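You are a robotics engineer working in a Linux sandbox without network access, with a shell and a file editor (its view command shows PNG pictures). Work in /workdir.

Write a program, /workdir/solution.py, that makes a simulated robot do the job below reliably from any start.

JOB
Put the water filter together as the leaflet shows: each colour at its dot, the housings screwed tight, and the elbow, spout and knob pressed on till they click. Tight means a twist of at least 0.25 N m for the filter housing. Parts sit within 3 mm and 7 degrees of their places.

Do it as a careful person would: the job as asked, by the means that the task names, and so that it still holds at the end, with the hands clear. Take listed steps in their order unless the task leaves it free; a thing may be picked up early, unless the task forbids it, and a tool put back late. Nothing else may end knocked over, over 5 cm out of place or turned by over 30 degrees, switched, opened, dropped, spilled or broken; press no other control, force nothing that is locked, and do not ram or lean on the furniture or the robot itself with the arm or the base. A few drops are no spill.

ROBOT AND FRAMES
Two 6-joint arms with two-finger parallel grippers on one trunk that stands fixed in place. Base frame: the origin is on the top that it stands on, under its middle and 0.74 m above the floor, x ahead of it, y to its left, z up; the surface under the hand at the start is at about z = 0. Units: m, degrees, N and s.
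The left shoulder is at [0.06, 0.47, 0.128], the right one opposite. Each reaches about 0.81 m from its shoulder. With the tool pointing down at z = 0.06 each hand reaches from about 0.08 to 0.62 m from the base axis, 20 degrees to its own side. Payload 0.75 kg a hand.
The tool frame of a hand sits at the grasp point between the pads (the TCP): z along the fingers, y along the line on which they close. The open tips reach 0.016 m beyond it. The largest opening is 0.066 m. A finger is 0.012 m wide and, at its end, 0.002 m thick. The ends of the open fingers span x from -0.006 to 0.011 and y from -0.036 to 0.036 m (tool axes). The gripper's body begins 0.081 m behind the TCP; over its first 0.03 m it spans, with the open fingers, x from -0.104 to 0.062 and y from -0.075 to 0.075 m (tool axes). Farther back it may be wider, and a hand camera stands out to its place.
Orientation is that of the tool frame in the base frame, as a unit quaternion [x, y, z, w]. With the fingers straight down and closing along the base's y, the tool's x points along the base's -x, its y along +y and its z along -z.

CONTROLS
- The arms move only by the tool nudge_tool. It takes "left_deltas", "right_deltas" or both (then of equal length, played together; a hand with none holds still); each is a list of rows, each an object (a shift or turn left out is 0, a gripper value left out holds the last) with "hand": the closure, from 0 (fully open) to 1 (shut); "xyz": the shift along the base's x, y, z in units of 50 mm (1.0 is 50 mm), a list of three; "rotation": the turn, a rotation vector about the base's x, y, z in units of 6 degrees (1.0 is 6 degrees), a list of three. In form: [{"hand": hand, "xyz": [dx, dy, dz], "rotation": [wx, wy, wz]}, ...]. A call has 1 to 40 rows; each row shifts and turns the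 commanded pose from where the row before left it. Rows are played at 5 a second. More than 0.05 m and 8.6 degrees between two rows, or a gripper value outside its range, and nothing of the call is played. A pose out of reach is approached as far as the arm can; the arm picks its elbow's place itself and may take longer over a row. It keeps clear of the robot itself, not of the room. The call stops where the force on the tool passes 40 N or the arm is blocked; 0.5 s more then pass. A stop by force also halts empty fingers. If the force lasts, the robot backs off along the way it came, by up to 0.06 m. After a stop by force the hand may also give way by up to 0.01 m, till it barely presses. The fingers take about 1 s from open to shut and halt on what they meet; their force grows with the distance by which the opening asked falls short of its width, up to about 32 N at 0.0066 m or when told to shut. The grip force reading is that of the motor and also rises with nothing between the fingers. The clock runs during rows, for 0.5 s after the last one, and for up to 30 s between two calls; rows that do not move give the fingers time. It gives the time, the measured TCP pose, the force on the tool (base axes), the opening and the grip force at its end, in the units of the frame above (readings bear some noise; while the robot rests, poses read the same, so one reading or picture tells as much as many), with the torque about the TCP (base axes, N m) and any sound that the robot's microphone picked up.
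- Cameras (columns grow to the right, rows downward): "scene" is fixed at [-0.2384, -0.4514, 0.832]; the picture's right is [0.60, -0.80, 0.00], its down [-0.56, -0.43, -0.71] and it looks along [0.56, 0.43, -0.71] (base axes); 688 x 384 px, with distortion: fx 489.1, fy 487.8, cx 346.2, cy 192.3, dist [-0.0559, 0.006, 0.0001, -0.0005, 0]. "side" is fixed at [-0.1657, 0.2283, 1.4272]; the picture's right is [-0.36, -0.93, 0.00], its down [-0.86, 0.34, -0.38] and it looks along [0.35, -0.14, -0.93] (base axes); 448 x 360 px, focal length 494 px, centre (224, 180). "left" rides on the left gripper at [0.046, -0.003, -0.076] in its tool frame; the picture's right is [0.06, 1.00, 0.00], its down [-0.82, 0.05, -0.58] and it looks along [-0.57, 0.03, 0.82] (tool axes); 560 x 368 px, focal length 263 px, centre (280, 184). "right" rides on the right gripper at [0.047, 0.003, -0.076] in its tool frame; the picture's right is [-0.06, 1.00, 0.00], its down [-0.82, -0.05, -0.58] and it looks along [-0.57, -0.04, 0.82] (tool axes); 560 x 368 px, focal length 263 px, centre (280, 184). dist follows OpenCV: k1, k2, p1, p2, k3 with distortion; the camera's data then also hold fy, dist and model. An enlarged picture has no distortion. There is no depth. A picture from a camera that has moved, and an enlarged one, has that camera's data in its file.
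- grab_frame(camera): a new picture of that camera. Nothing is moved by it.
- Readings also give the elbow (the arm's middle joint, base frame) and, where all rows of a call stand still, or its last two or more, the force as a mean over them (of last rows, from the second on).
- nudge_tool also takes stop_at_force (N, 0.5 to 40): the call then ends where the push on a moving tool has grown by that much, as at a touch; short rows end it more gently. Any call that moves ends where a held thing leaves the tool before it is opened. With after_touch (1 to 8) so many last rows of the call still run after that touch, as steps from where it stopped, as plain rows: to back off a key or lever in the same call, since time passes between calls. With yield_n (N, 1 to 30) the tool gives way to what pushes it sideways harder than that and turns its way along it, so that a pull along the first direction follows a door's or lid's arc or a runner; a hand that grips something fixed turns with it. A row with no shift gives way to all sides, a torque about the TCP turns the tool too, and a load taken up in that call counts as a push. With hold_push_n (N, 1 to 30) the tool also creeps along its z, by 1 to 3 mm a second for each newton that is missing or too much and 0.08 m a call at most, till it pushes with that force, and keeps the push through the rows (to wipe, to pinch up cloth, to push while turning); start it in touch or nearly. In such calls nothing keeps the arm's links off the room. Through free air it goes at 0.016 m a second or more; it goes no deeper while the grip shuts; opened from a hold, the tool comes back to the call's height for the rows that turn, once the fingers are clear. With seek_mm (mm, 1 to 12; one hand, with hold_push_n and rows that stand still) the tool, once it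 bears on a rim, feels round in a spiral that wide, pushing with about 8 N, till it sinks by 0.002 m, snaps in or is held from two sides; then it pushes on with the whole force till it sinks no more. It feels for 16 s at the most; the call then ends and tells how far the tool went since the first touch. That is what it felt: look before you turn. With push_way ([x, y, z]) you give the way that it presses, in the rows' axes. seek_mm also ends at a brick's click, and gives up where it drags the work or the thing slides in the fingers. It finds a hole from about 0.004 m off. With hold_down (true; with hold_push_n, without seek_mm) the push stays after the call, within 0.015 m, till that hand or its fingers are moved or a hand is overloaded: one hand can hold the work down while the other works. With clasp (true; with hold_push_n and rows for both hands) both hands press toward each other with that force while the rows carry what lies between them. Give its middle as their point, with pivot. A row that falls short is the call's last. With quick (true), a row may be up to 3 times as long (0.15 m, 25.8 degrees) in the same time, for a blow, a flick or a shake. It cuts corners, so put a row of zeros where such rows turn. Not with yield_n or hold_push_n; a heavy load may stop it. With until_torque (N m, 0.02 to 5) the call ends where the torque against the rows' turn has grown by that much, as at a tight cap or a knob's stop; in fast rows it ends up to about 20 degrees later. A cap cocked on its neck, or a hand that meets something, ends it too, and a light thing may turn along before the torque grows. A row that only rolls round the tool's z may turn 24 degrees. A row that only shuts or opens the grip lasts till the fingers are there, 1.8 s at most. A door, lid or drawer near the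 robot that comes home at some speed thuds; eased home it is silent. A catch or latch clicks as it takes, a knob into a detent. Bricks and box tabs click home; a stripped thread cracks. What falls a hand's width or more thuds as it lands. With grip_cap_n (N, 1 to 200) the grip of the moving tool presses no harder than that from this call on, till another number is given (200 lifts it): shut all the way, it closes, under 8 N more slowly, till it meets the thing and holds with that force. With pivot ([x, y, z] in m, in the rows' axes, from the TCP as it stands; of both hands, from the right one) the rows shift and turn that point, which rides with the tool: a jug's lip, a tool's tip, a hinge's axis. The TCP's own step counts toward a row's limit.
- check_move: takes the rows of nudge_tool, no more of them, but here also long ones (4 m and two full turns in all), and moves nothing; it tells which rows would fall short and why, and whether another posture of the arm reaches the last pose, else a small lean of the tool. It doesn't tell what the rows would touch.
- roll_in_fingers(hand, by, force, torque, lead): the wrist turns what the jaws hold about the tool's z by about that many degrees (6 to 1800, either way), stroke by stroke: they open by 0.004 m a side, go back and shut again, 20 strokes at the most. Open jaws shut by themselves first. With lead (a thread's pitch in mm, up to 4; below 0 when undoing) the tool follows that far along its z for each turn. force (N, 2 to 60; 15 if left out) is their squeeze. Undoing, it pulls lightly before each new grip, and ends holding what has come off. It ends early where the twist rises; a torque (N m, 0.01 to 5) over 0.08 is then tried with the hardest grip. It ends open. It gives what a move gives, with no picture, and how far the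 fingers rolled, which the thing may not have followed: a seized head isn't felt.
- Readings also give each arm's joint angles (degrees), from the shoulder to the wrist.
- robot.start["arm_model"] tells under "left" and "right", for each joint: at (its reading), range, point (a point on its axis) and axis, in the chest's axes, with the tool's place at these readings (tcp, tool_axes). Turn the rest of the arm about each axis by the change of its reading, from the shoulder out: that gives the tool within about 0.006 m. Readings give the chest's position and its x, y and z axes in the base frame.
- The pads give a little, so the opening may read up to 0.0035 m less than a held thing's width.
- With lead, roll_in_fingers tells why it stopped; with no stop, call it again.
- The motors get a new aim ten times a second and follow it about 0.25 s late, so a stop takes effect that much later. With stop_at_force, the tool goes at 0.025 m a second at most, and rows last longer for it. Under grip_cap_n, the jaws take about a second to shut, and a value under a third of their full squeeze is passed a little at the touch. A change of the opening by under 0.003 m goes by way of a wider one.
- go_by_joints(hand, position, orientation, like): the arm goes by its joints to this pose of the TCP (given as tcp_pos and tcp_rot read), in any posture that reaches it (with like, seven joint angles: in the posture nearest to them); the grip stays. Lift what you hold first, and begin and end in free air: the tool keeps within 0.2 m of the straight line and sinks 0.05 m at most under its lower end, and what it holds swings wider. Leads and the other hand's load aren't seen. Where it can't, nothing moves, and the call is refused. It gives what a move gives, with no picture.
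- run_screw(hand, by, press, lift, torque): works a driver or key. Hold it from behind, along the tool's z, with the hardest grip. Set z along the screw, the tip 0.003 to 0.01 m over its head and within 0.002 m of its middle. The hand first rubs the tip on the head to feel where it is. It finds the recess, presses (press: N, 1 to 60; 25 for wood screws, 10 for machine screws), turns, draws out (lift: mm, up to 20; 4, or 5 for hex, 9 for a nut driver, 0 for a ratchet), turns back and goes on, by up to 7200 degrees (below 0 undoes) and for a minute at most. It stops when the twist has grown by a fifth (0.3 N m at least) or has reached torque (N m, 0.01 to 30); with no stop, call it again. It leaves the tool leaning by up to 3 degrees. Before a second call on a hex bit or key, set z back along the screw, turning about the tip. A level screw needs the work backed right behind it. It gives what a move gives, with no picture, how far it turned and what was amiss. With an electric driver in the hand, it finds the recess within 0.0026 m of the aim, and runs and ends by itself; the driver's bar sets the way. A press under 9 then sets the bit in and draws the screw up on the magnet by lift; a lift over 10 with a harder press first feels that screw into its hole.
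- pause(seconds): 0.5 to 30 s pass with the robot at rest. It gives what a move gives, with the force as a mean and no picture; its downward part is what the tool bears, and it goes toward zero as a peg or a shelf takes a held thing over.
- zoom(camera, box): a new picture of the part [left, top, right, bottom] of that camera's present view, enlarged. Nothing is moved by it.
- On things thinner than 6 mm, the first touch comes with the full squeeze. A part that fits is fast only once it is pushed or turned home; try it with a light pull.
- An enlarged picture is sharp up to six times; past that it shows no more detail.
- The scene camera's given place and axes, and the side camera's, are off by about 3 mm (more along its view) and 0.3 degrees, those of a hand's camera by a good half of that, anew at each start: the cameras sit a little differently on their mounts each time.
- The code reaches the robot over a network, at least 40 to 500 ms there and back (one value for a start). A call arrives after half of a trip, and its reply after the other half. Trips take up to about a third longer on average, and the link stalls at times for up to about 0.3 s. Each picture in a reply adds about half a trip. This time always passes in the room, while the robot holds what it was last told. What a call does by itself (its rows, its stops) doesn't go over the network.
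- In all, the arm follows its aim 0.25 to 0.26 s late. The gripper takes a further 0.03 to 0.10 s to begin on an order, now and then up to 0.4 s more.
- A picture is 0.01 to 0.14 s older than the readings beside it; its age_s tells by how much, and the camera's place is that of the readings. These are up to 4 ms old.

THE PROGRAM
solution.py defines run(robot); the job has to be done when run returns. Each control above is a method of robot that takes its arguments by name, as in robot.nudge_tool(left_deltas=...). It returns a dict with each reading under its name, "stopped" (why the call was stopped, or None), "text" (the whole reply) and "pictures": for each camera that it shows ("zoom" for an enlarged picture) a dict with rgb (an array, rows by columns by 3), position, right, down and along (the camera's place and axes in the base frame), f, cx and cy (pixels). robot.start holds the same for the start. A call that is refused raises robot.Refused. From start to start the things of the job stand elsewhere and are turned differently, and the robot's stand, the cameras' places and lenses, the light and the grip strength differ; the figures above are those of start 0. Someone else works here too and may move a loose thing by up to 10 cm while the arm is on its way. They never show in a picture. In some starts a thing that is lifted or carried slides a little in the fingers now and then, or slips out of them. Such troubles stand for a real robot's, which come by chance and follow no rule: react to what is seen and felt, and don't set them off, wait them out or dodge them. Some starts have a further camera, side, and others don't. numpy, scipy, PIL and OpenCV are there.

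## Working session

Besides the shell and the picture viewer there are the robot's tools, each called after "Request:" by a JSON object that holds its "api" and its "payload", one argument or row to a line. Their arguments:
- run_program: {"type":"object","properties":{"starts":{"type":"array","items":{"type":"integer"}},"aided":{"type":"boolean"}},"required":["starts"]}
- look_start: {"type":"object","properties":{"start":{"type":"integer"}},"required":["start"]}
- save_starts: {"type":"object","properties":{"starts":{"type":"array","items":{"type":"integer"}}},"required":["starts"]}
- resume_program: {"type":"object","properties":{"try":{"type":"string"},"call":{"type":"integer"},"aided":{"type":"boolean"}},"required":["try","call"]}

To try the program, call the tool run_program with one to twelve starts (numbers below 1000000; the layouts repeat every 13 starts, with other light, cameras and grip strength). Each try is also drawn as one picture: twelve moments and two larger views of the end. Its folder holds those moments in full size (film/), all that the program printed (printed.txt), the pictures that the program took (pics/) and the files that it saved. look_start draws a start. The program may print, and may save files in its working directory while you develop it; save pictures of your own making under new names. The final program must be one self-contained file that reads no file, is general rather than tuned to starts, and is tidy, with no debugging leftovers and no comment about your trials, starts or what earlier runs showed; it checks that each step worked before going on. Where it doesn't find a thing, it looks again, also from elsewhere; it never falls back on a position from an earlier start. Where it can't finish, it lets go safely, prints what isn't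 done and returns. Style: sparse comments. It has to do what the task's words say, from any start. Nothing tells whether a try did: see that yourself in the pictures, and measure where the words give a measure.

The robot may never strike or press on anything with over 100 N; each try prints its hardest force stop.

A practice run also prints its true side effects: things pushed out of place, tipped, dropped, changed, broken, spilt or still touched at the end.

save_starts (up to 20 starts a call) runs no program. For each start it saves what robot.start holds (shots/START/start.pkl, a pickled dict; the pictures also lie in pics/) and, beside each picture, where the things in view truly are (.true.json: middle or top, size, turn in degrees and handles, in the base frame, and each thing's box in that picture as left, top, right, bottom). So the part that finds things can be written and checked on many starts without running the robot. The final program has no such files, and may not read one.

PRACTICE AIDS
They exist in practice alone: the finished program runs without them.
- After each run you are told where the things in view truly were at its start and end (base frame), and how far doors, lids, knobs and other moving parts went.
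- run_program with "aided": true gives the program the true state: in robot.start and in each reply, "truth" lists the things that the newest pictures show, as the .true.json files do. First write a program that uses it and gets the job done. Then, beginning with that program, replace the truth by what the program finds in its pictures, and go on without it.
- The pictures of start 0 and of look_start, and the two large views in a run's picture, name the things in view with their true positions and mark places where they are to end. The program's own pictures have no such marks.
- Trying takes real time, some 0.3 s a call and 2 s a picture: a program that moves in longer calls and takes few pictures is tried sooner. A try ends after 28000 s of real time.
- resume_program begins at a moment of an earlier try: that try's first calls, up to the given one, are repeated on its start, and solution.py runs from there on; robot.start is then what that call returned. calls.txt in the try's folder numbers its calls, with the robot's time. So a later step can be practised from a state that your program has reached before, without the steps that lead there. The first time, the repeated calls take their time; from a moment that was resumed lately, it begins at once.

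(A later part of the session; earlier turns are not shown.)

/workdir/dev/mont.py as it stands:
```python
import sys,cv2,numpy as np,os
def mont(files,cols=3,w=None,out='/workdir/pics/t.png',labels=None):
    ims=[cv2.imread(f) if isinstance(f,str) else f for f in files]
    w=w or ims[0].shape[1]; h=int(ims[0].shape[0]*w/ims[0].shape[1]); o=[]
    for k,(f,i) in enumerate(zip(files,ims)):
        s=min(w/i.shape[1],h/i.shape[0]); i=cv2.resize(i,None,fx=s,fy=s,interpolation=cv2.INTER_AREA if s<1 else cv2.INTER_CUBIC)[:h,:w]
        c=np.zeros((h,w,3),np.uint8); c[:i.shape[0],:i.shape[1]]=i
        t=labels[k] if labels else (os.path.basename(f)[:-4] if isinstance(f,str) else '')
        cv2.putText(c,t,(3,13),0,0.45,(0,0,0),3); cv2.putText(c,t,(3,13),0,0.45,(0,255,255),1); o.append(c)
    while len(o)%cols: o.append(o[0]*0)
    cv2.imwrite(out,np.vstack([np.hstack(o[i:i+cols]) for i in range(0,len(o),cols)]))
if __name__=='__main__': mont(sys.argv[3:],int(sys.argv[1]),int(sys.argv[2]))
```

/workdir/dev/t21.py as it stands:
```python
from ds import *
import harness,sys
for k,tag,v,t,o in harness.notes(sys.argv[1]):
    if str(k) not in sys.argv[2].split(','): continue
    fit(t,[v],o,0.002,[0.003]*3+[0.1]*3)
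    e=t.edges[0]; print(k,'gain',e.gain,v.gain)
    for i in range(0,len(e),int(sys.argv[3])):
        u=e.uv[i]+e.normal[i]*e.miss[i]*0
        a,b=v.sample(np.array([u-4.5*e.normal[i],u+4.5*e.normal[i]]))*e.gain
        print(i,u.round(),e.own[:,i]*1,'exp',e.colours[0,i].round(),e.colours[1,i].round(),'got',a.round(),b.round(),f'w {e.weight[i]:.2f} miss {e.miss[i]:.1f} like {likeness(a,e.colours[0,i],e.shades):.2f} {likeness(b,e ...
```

Request:
{"api": "resume_program", "payload": {
  "try": "025_start1",
  "call": 545
}}

```text
start 1: the program ran to its end; ended at 860 s after 284 calls; force stops 0; side effects: none; picture: runs/035_start1/film.png
truly, at the start (base frame, m): filter base middle [0.405, 0.015, 0.043], turned -90.0 degrees; housing seal middle [0.157, 0.114, 0.003], turned 165.0 degrees; cartridge washer middle [0.493, 0.211, 0.015], turned 81.0 degrees; sediment cartridge middle [0.502, 0.307, 0.043], turned -86.0 degrees; cartridge cap middle [0.122, -0.162, 0.006], turned 111.0 degrees; housing seal middle [0.261, 0.208, 0.015], turned -63.0 degrees; cartridge washer middle [0.416, 0.292, 0.015], turned -12.0 degrees; carbon cartridge middle [0.43, 0.396, 0.043], turned -85.0 degrees; cartridge cap middle [0.346, -0.473, 0.006], turned 174.0 degrees; housing seal middle [0.274, 0.11, 0.015], turned -153.0 degrees; cartridge washer middle [0.102, 0.226, 0.003], turned 176.0 degrees; mineral cartridge middle [0.17, 0.209, 0.031], turned -23.0 degrees; cartridge cap middle [0.529, -0.349, 0.013], turned 129.0 degrees; flow limiter middle [0.202, -0.027, 0.009], turned -26.0 degrees; check valve middle [0.235, -0.239, 0.021], turned -54.0 degrees; filter housing middle [0.45, -0.175, 0.057], turned -90.0 degrees
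truly, at the end (base frame, m): filter base middle [0.405, 0.015, 0.043], turned -90.0 degrees; housing seal middle [0.435, -0.069, 0.041], turned 47.0 degrees; sediment cartridge middle [0.435, 0.1, 0.088], turned -108.0 degrees; cartridge cap middle [0.436, 0.1, 0.118], turned 177.0 degrees; housing seal middle [0.435, 0.101, 0.041], turned -61.0 degrees; carbon cartridge middle [0.435, 0.015, 0.088], turned -120.0 degrees; cartridge cap middle [0.436, -0.07, 0.118], turned -128.0 degrees; housing seal middle [0.436, 0.015, 0.041], turned -152.0 degrees; cartridge washer middle [0.436, -0.07, 0.054], turned -156.0 degrees; mineral cartridge middle [0.435, -0.07, 0.088], turned -69.0 degrees; cartridge cap middle [0.435, 0.015, 0.118], turned -175.0 degrees; filter housing middle [0.45, -0.175, 0.057], turned -90.0 degrees; filter housing middle [0.388, -0.324, 0.057], turned -90.0 degrees; filter housing middle [0.451, -0.425, 0.045], turned -95.0 degrees; inlet elbow middle [0.362, 0.125, 0.057], turned -89.0 degrees; filter spout middle [0.362, -0.103, 0.095], turned -92.0 degrees
Traceback (most recent call last):
  File "/workdir/dev/harness.py", line 42, in run
    try: res=main(Rec(robot))
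             ~~~~^^^^^^^^^^^^
  File "solution.py", line 8, in run
    for s in step: rig.fill(s)
                   ~~~~~~~~^^^
  File "/workdir/dev/sol.py", line 1894, in fill
    raise Trouble(f'the {kind} could not be set in its place')
sol.Trouble: the knob could not be set in its place
 cpu 17
```

```bash
cd /workdir/runs/035_start1; grep -v ' trim \|  low ' out.txt | cut -c1-200 | head -90; cd ../../dev; python mont.py 4 400 $(ls ../runs/035_start1/fits/*{held,seated,base}.jpg | sort| head -24)
```

```text
547@525 PLAN flow limiter [-100.,-42.] left True 0.41 0.22 0.00
552@533[1] sight flow limiter 0.93 [0.746,0.548,0.146] z 0.03 tilt 0.81
555@535[2] sight flow limiter 0.91 [0.244,-0.007,-0.156] z -0.12 tilt 0.92
560@539 grip -2.42 [0.9,1.4,-2.4] [1.,1.4,-3.8] gap 12.60
564@543[3] held flow limiter 0.68 [0.688,0.179,-1.274] [-0.1,0.2,0.]
564@543[4] base 0.51 4.39 [-0.3,0.3,0.1] [0.407,0.016,-1.579]
570@550 enter -0.23 [0.3,-0.1,6.3] 1.21 [0.1,-0.7,3.7]
572@550[5] held flow limiter 0.67 [0.2,0.,-0.3] [0.1,0.2,-0.]
579@556 down -0.15 [-5.5,5.9,17.4]
583@558[6] base 0.57 0.60 [-0.1,0.,-0.2] [0.406,0.016,-1.581]
583@558[7] seated flow limiter 0.90 [-0.2,-0.2,1.6] [-0.7,1.6,0.]
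583@558 PLAN check valve [100.,-42.] right True 0.21 0.30 0.00
588@565[8] sight check valve 0.94 [1.04,-1.352,0.344] z 12.50 tilt 1.03
591@566[9] sight check valve 0.92 [-0.3,-0.4,-0.3] z 12.19 tilt 1.09
597@572 grip 0.56 [1.8,-1.2,0.6] [1.7,-1.7,-0.3] gap 13.10
601@575[10] held check valve 0.87 [0.2,-0.,0.4] [2.2,0.7,-0.8]
601@575[11] base 0.50 6.78 [-0.1,-0.3,0.3] [0.407,0.015,-1.578]
607@582 enter 0.74 [-0.2,0.1,7.2] 0.65 [0.3,-1.,1.8]
609@582[12] held check valve 0.86 [-0.6,0.1,0.6] [0.7,1.7,-0.5]
615@587 down 0.39 [-4.,-4.4,14.5]
619@589[13] base 0.56 0.79 [-0.2,0.1,0.2] [0.407,0.015,-1.576]
619@589[14] seated check valve 0.93 [-0.7,-0.,1.5] [-0.4,-0.3,-3.1]
checkpoint step5 619
619@589 PLAN elbow [-100.,-42.] right False 1.69 0.28 0.00
623@598[15] sight elbow 0.80 [1.209,-0.829,0.252] z 12.39 tilt 0.36
626@599[16] sight elbow 0.70 [-0.1,-0.2,0.1] z 12.48 tilt 0.21
629@603 grip -0.22 [-0.6,0.6,-0.2] [-0.9,-0.2,-1.3] gap 31.70
633@606[17] held elbow 0.74 [-0.1,-0.,-0.] [-0.1,0.2,0.2]
638@612 PLAN elbow [-100.,-42.] left True 0.58 7.80 8.00
643@621[18] sight elbow 0.85 [-0.2,1.1,0.7] z 0.12 tilt 0.56
646@622[19] sight elbow 0.85 [0.264,-0.056,-0.232] z -0.11 tilt 0.58
649@626 grip -0.28 [-0.3,-0.6,-0.3] [-0.,-0.3,-0.7] gap 32.00
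653@632[20] held elbow 0.76 [0.617,0.042,0.009] [-0.1,-0.1,-0.6]
653@632[21] base 0.55 2.89 [-0.,0.,-0.5] [0.407,0.015,-1.577]
663@642 enter 0.68 [0.4,-0.7,12.4] 0.59 [-1.9,0.4,-0.4]
665@642[22] held elbow 0.62 [-0.9,-0.1,0.7] [-0.2,1.1,1.1]
668@644 HEARD snap
671@646 down 0.65 [-6.9,9.4,17.5]
673@648 pressed -7.53 [-5.7,4.4,15.8] 
677@651[23] base 0.56 1.55 [-0.,0.,-0.3] [0.408,0.015,-1.577]
677@651[24] seated elbow 0.60 [0.,0.2,-0.1] [0.4,0.1,-2.8]
677@651 PLAN spout [100.,-42.] right True 0.54 0.28 0.00
682@657[25] sight spout 0.66 [-1.,0.4,0.1] z 11.27 tilt 0.52
685@658[26] sight spout 0.81 [0.867,0.255,0.714] z 11.98 tilt 0.26
688@663 grip -0.37 [1.181,0.18,-0.379] [0.464,-0.397,-1.574] gap 31.90
692@667[27] held spout 0.72 [0.1,-0.,-0.6] [0.4,-0.1,3.8]
692@667[28] base 0.65 0.28 [-0.,-0.,-0.1] [0.408,0.015,-1.578]
703@678 enter -0.58 [0.4,0.7,11.1] 0.53 [-1.1,-1.6,-0.5]
705@678[29] held spout 0.71 [0.1,0.1,-0.2] [0.2,-1.,1.5]
708@680 HEARD snap
708@680 down -0.96 [-1.6,-2.,3.]
712@683 pressed -5.87 [-2.5,-4.8,12.7] 
716@687[30] base 0.57 2.22 [-0.2,0.3,-0.] [0.408,0.016,-1.579]
716@687[31] seated spout 0.61 [-0.9,0.7,-1.2] [0.9,1.1,2.1]
checkpoint step6 716
716@687 PLAN knob [0.,-42.] left True 0.14 0.04 0.00
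721@695[32] sight knob 0.32 [1.8,-0.6,-0.2] z 11.88 tilt 0.02
721@695 TROUBLE the knob is not where it was
731@711 found knob 0.59 [258.7,-19.4,12.1] 0.06
731@711 PLAN knob [0.,-42.] left True 0.14 0.06 0.00
735@717[33] sight knob 0.35 [1.09,-0.379,-0.167] z 11.92 tilt 0.08
735@717 TROUBLE the knob is not where it was
745@733 found knob 0.58 [258.8,-19.5,12.1] 0.05
745@733 PLAN knob [0.,-42.] left True 0.13 0.05 0.00
749@738[34] sight knob 0.31 [0.879,-0.275,-0.096] z 11.96 tilt 0.12
749@738 TROUBLE the knob is not where it was
759@754 found knob 0.57 [258.8,-19.5,12.1] 0.01
759@754 PLAN knob [0.,-42.] left True 0.13 0.01 0.00
763@759[35] sight knob 0.32 [0.974,-0.312,-0.422] z 11.65 tilt 0.16
763@759 TROUBLE the knob is not where it was
773@775 found knob 0.58 [258.8,-19.5,12.1] 0.05
773@775 PLAN knob [0.,-42.] left True 0.13 0.05 0.00
777@780[36] sight knob 0.33 [0.901,-0.293,-0.099] z 11.97 tilt 0.01
777@780 TROUBLE the knob is not where it was
787@796 found knob 0.59 [258.9,-19.4,12.1] 0.01
787@796 PLAN knob [0.,-42.] left True 0.13 0.01 0.00
791@801[37] sight knob 0.34 [0.681,-0.449,0.025] z 12.09 tilt 0.11
791@801 TROUBLE the knob is not where it was
801@817 found knob 0.59 [258.7,-19.4,12.1] 0.05
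801@817 PLAN knob [0.,-42.] left True 0.13 0.05 0.00
805@822[38] sight knob 0.32 [1.153,-0.296,-0.329] z 11.75 tilt 0.10
805@822 TROUBLE the knob is not where it was
815@838 found knob 0.59 [258.8,-19.4,12.] 0.04
815@838 PLAN knob [0.,-42.] left True 0.13 0.04 0.00
819@844[39] sight knob 0.36 [0.657,-0.566,-0.146] z 11.90 tilt 0.20
819@844 TROUBLE the knob is not where it was
829@860 found knob 0.58 [258.8,-19.4,12.1] 0.04
Traceback (most recent call last):
  File "/workdir/dev/harness.py", line 42, in run
    try: res=main(Rec(robot))
```

View /workdir/pics/t.png

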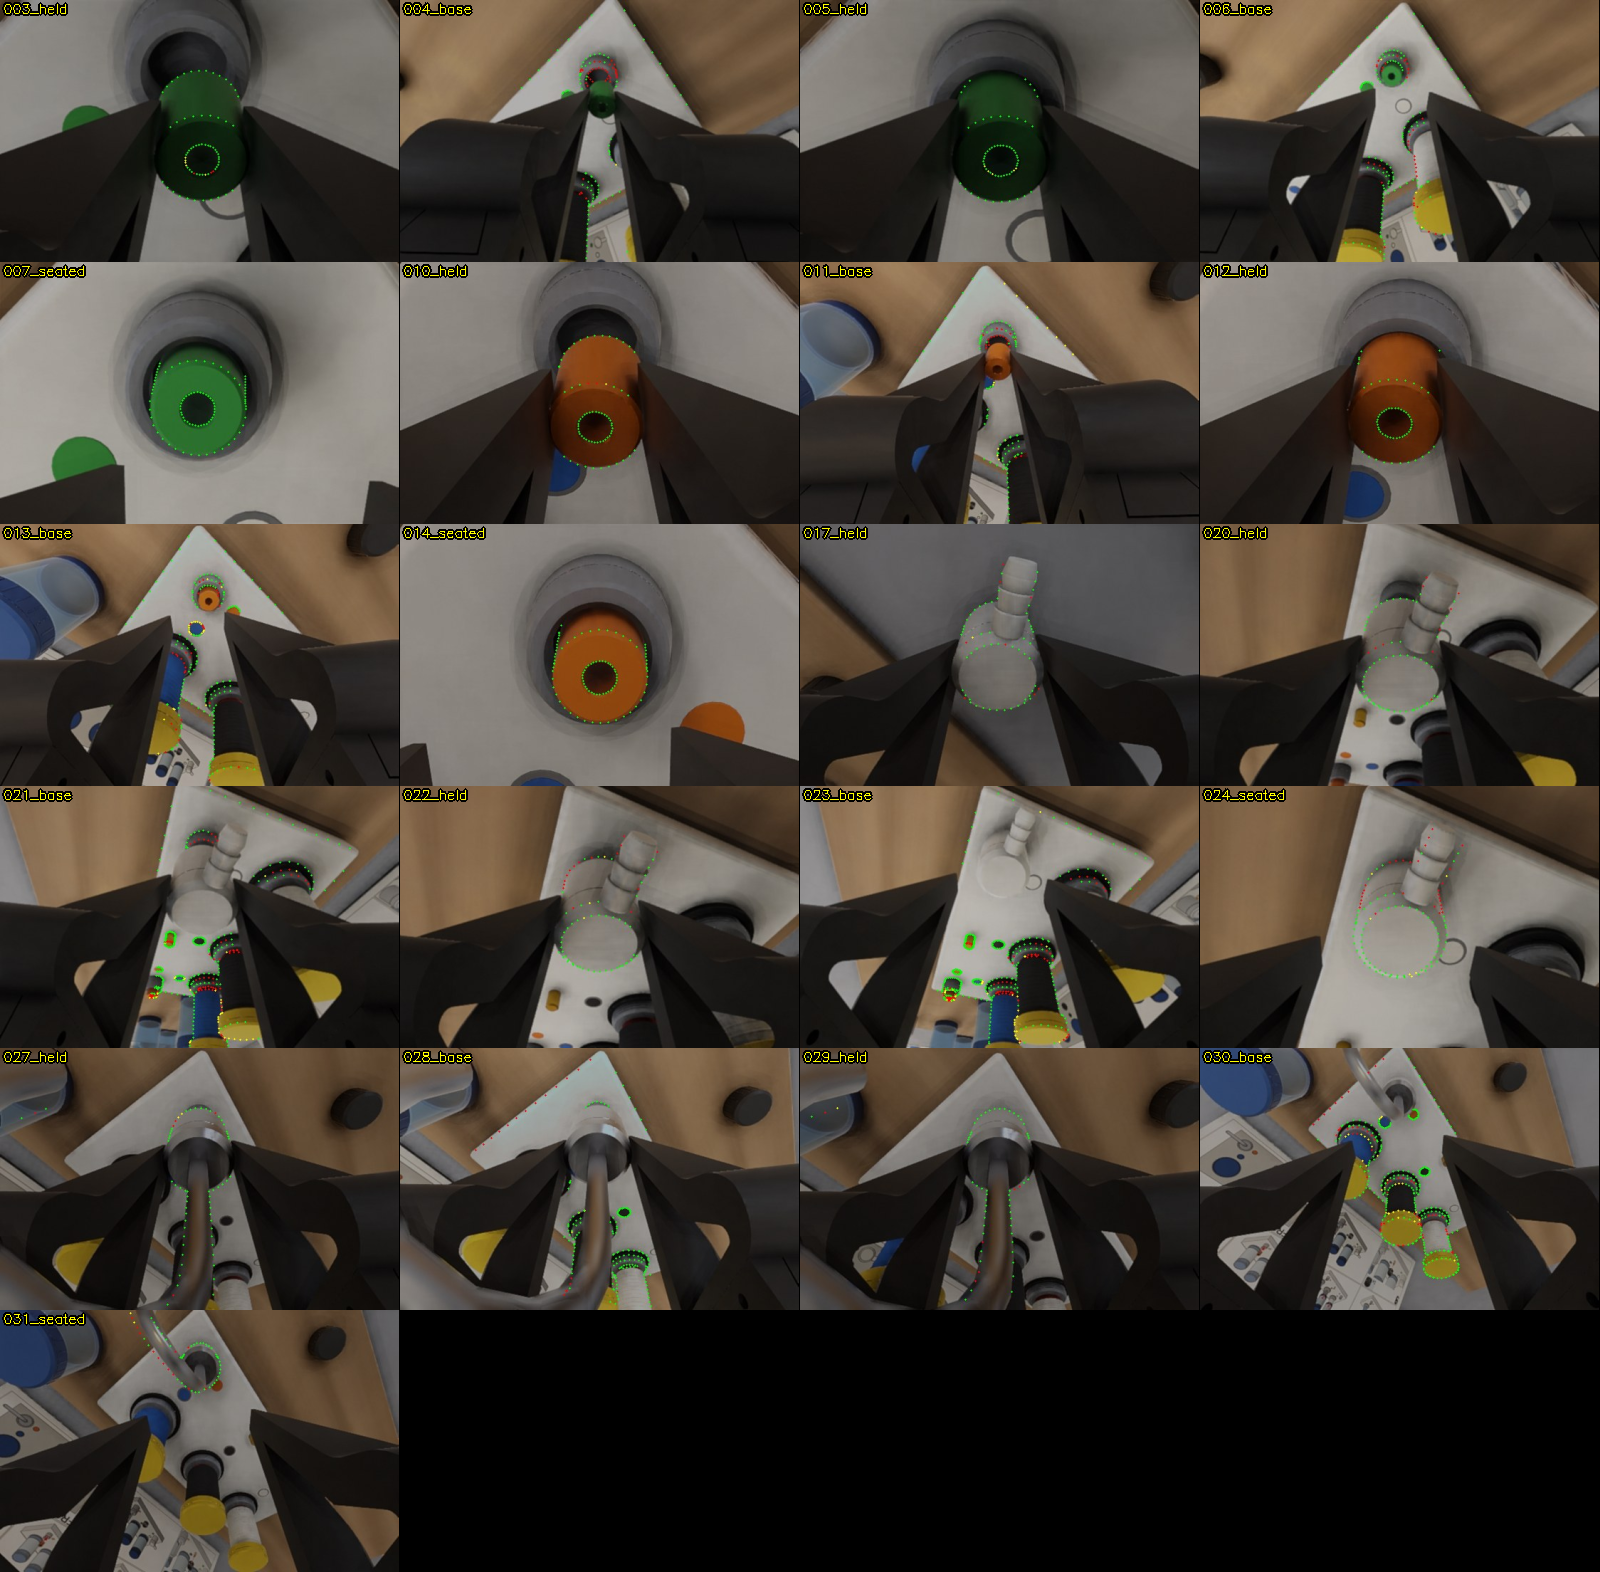

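```bash
cd /workdir/dev; python mont.py 3 560 ../runs/035_start1/fits/0{32,33,25,26,18,19}_*.jpg; python t21.py 035_start1 32 8
```

```text
32 gain 1.5936079 [0.772 0.763 0.749]
0 [200. 153.] [0 1] exp [128.  99.  70.] [23. 22. 22.] got [114.  85.  57.] [97. 73. 55.] w 0.00 miss -3.1 like 0.96 0.00
8 [378. 142.] [1 0] exp [32. 31. 30.] [128.  99.  70.] got [41. 30. 24.] [26. 18. 12.] w 0.85 miss -3.1 like 0.17 0.08
16 [321.  77.] [0 1] exp [128.  99.  70.] [23. 22. 22.] got [33. 23. 14.] [47. 34. 24.] w 0.00 miss -5.0 like 0.38 0.03
24 [209. 124.] [0 1] exp [128.  99.  70.] [23. 22. 22.] got [114.  84.  58.] [89. 64. 44.] w 0.00 miss -1.7 like 0.96 0.00
32 [197. 177.] [0 1] exp [128.  99.  70.] [32. 31. 30.] got [123.  92.  66.] [55. 53. 55.] w 0.24 miss -3.6 like 0.99 0.84
40 [246. 290.] [0 1] exp [128.  99.  70.] [32. 31. 30.] got [137. 102.  68.] [68. 60. 53.] w 0.51 miss 0.1 like 0.95 0.29
48 [367. 267.] [0 1] exp [128.  99.  70.] [32. 31. 30.] got [145. 108.  74.] [52. 44. 37.] w 0.53 miss 0.0 like 0.97 0.49
```

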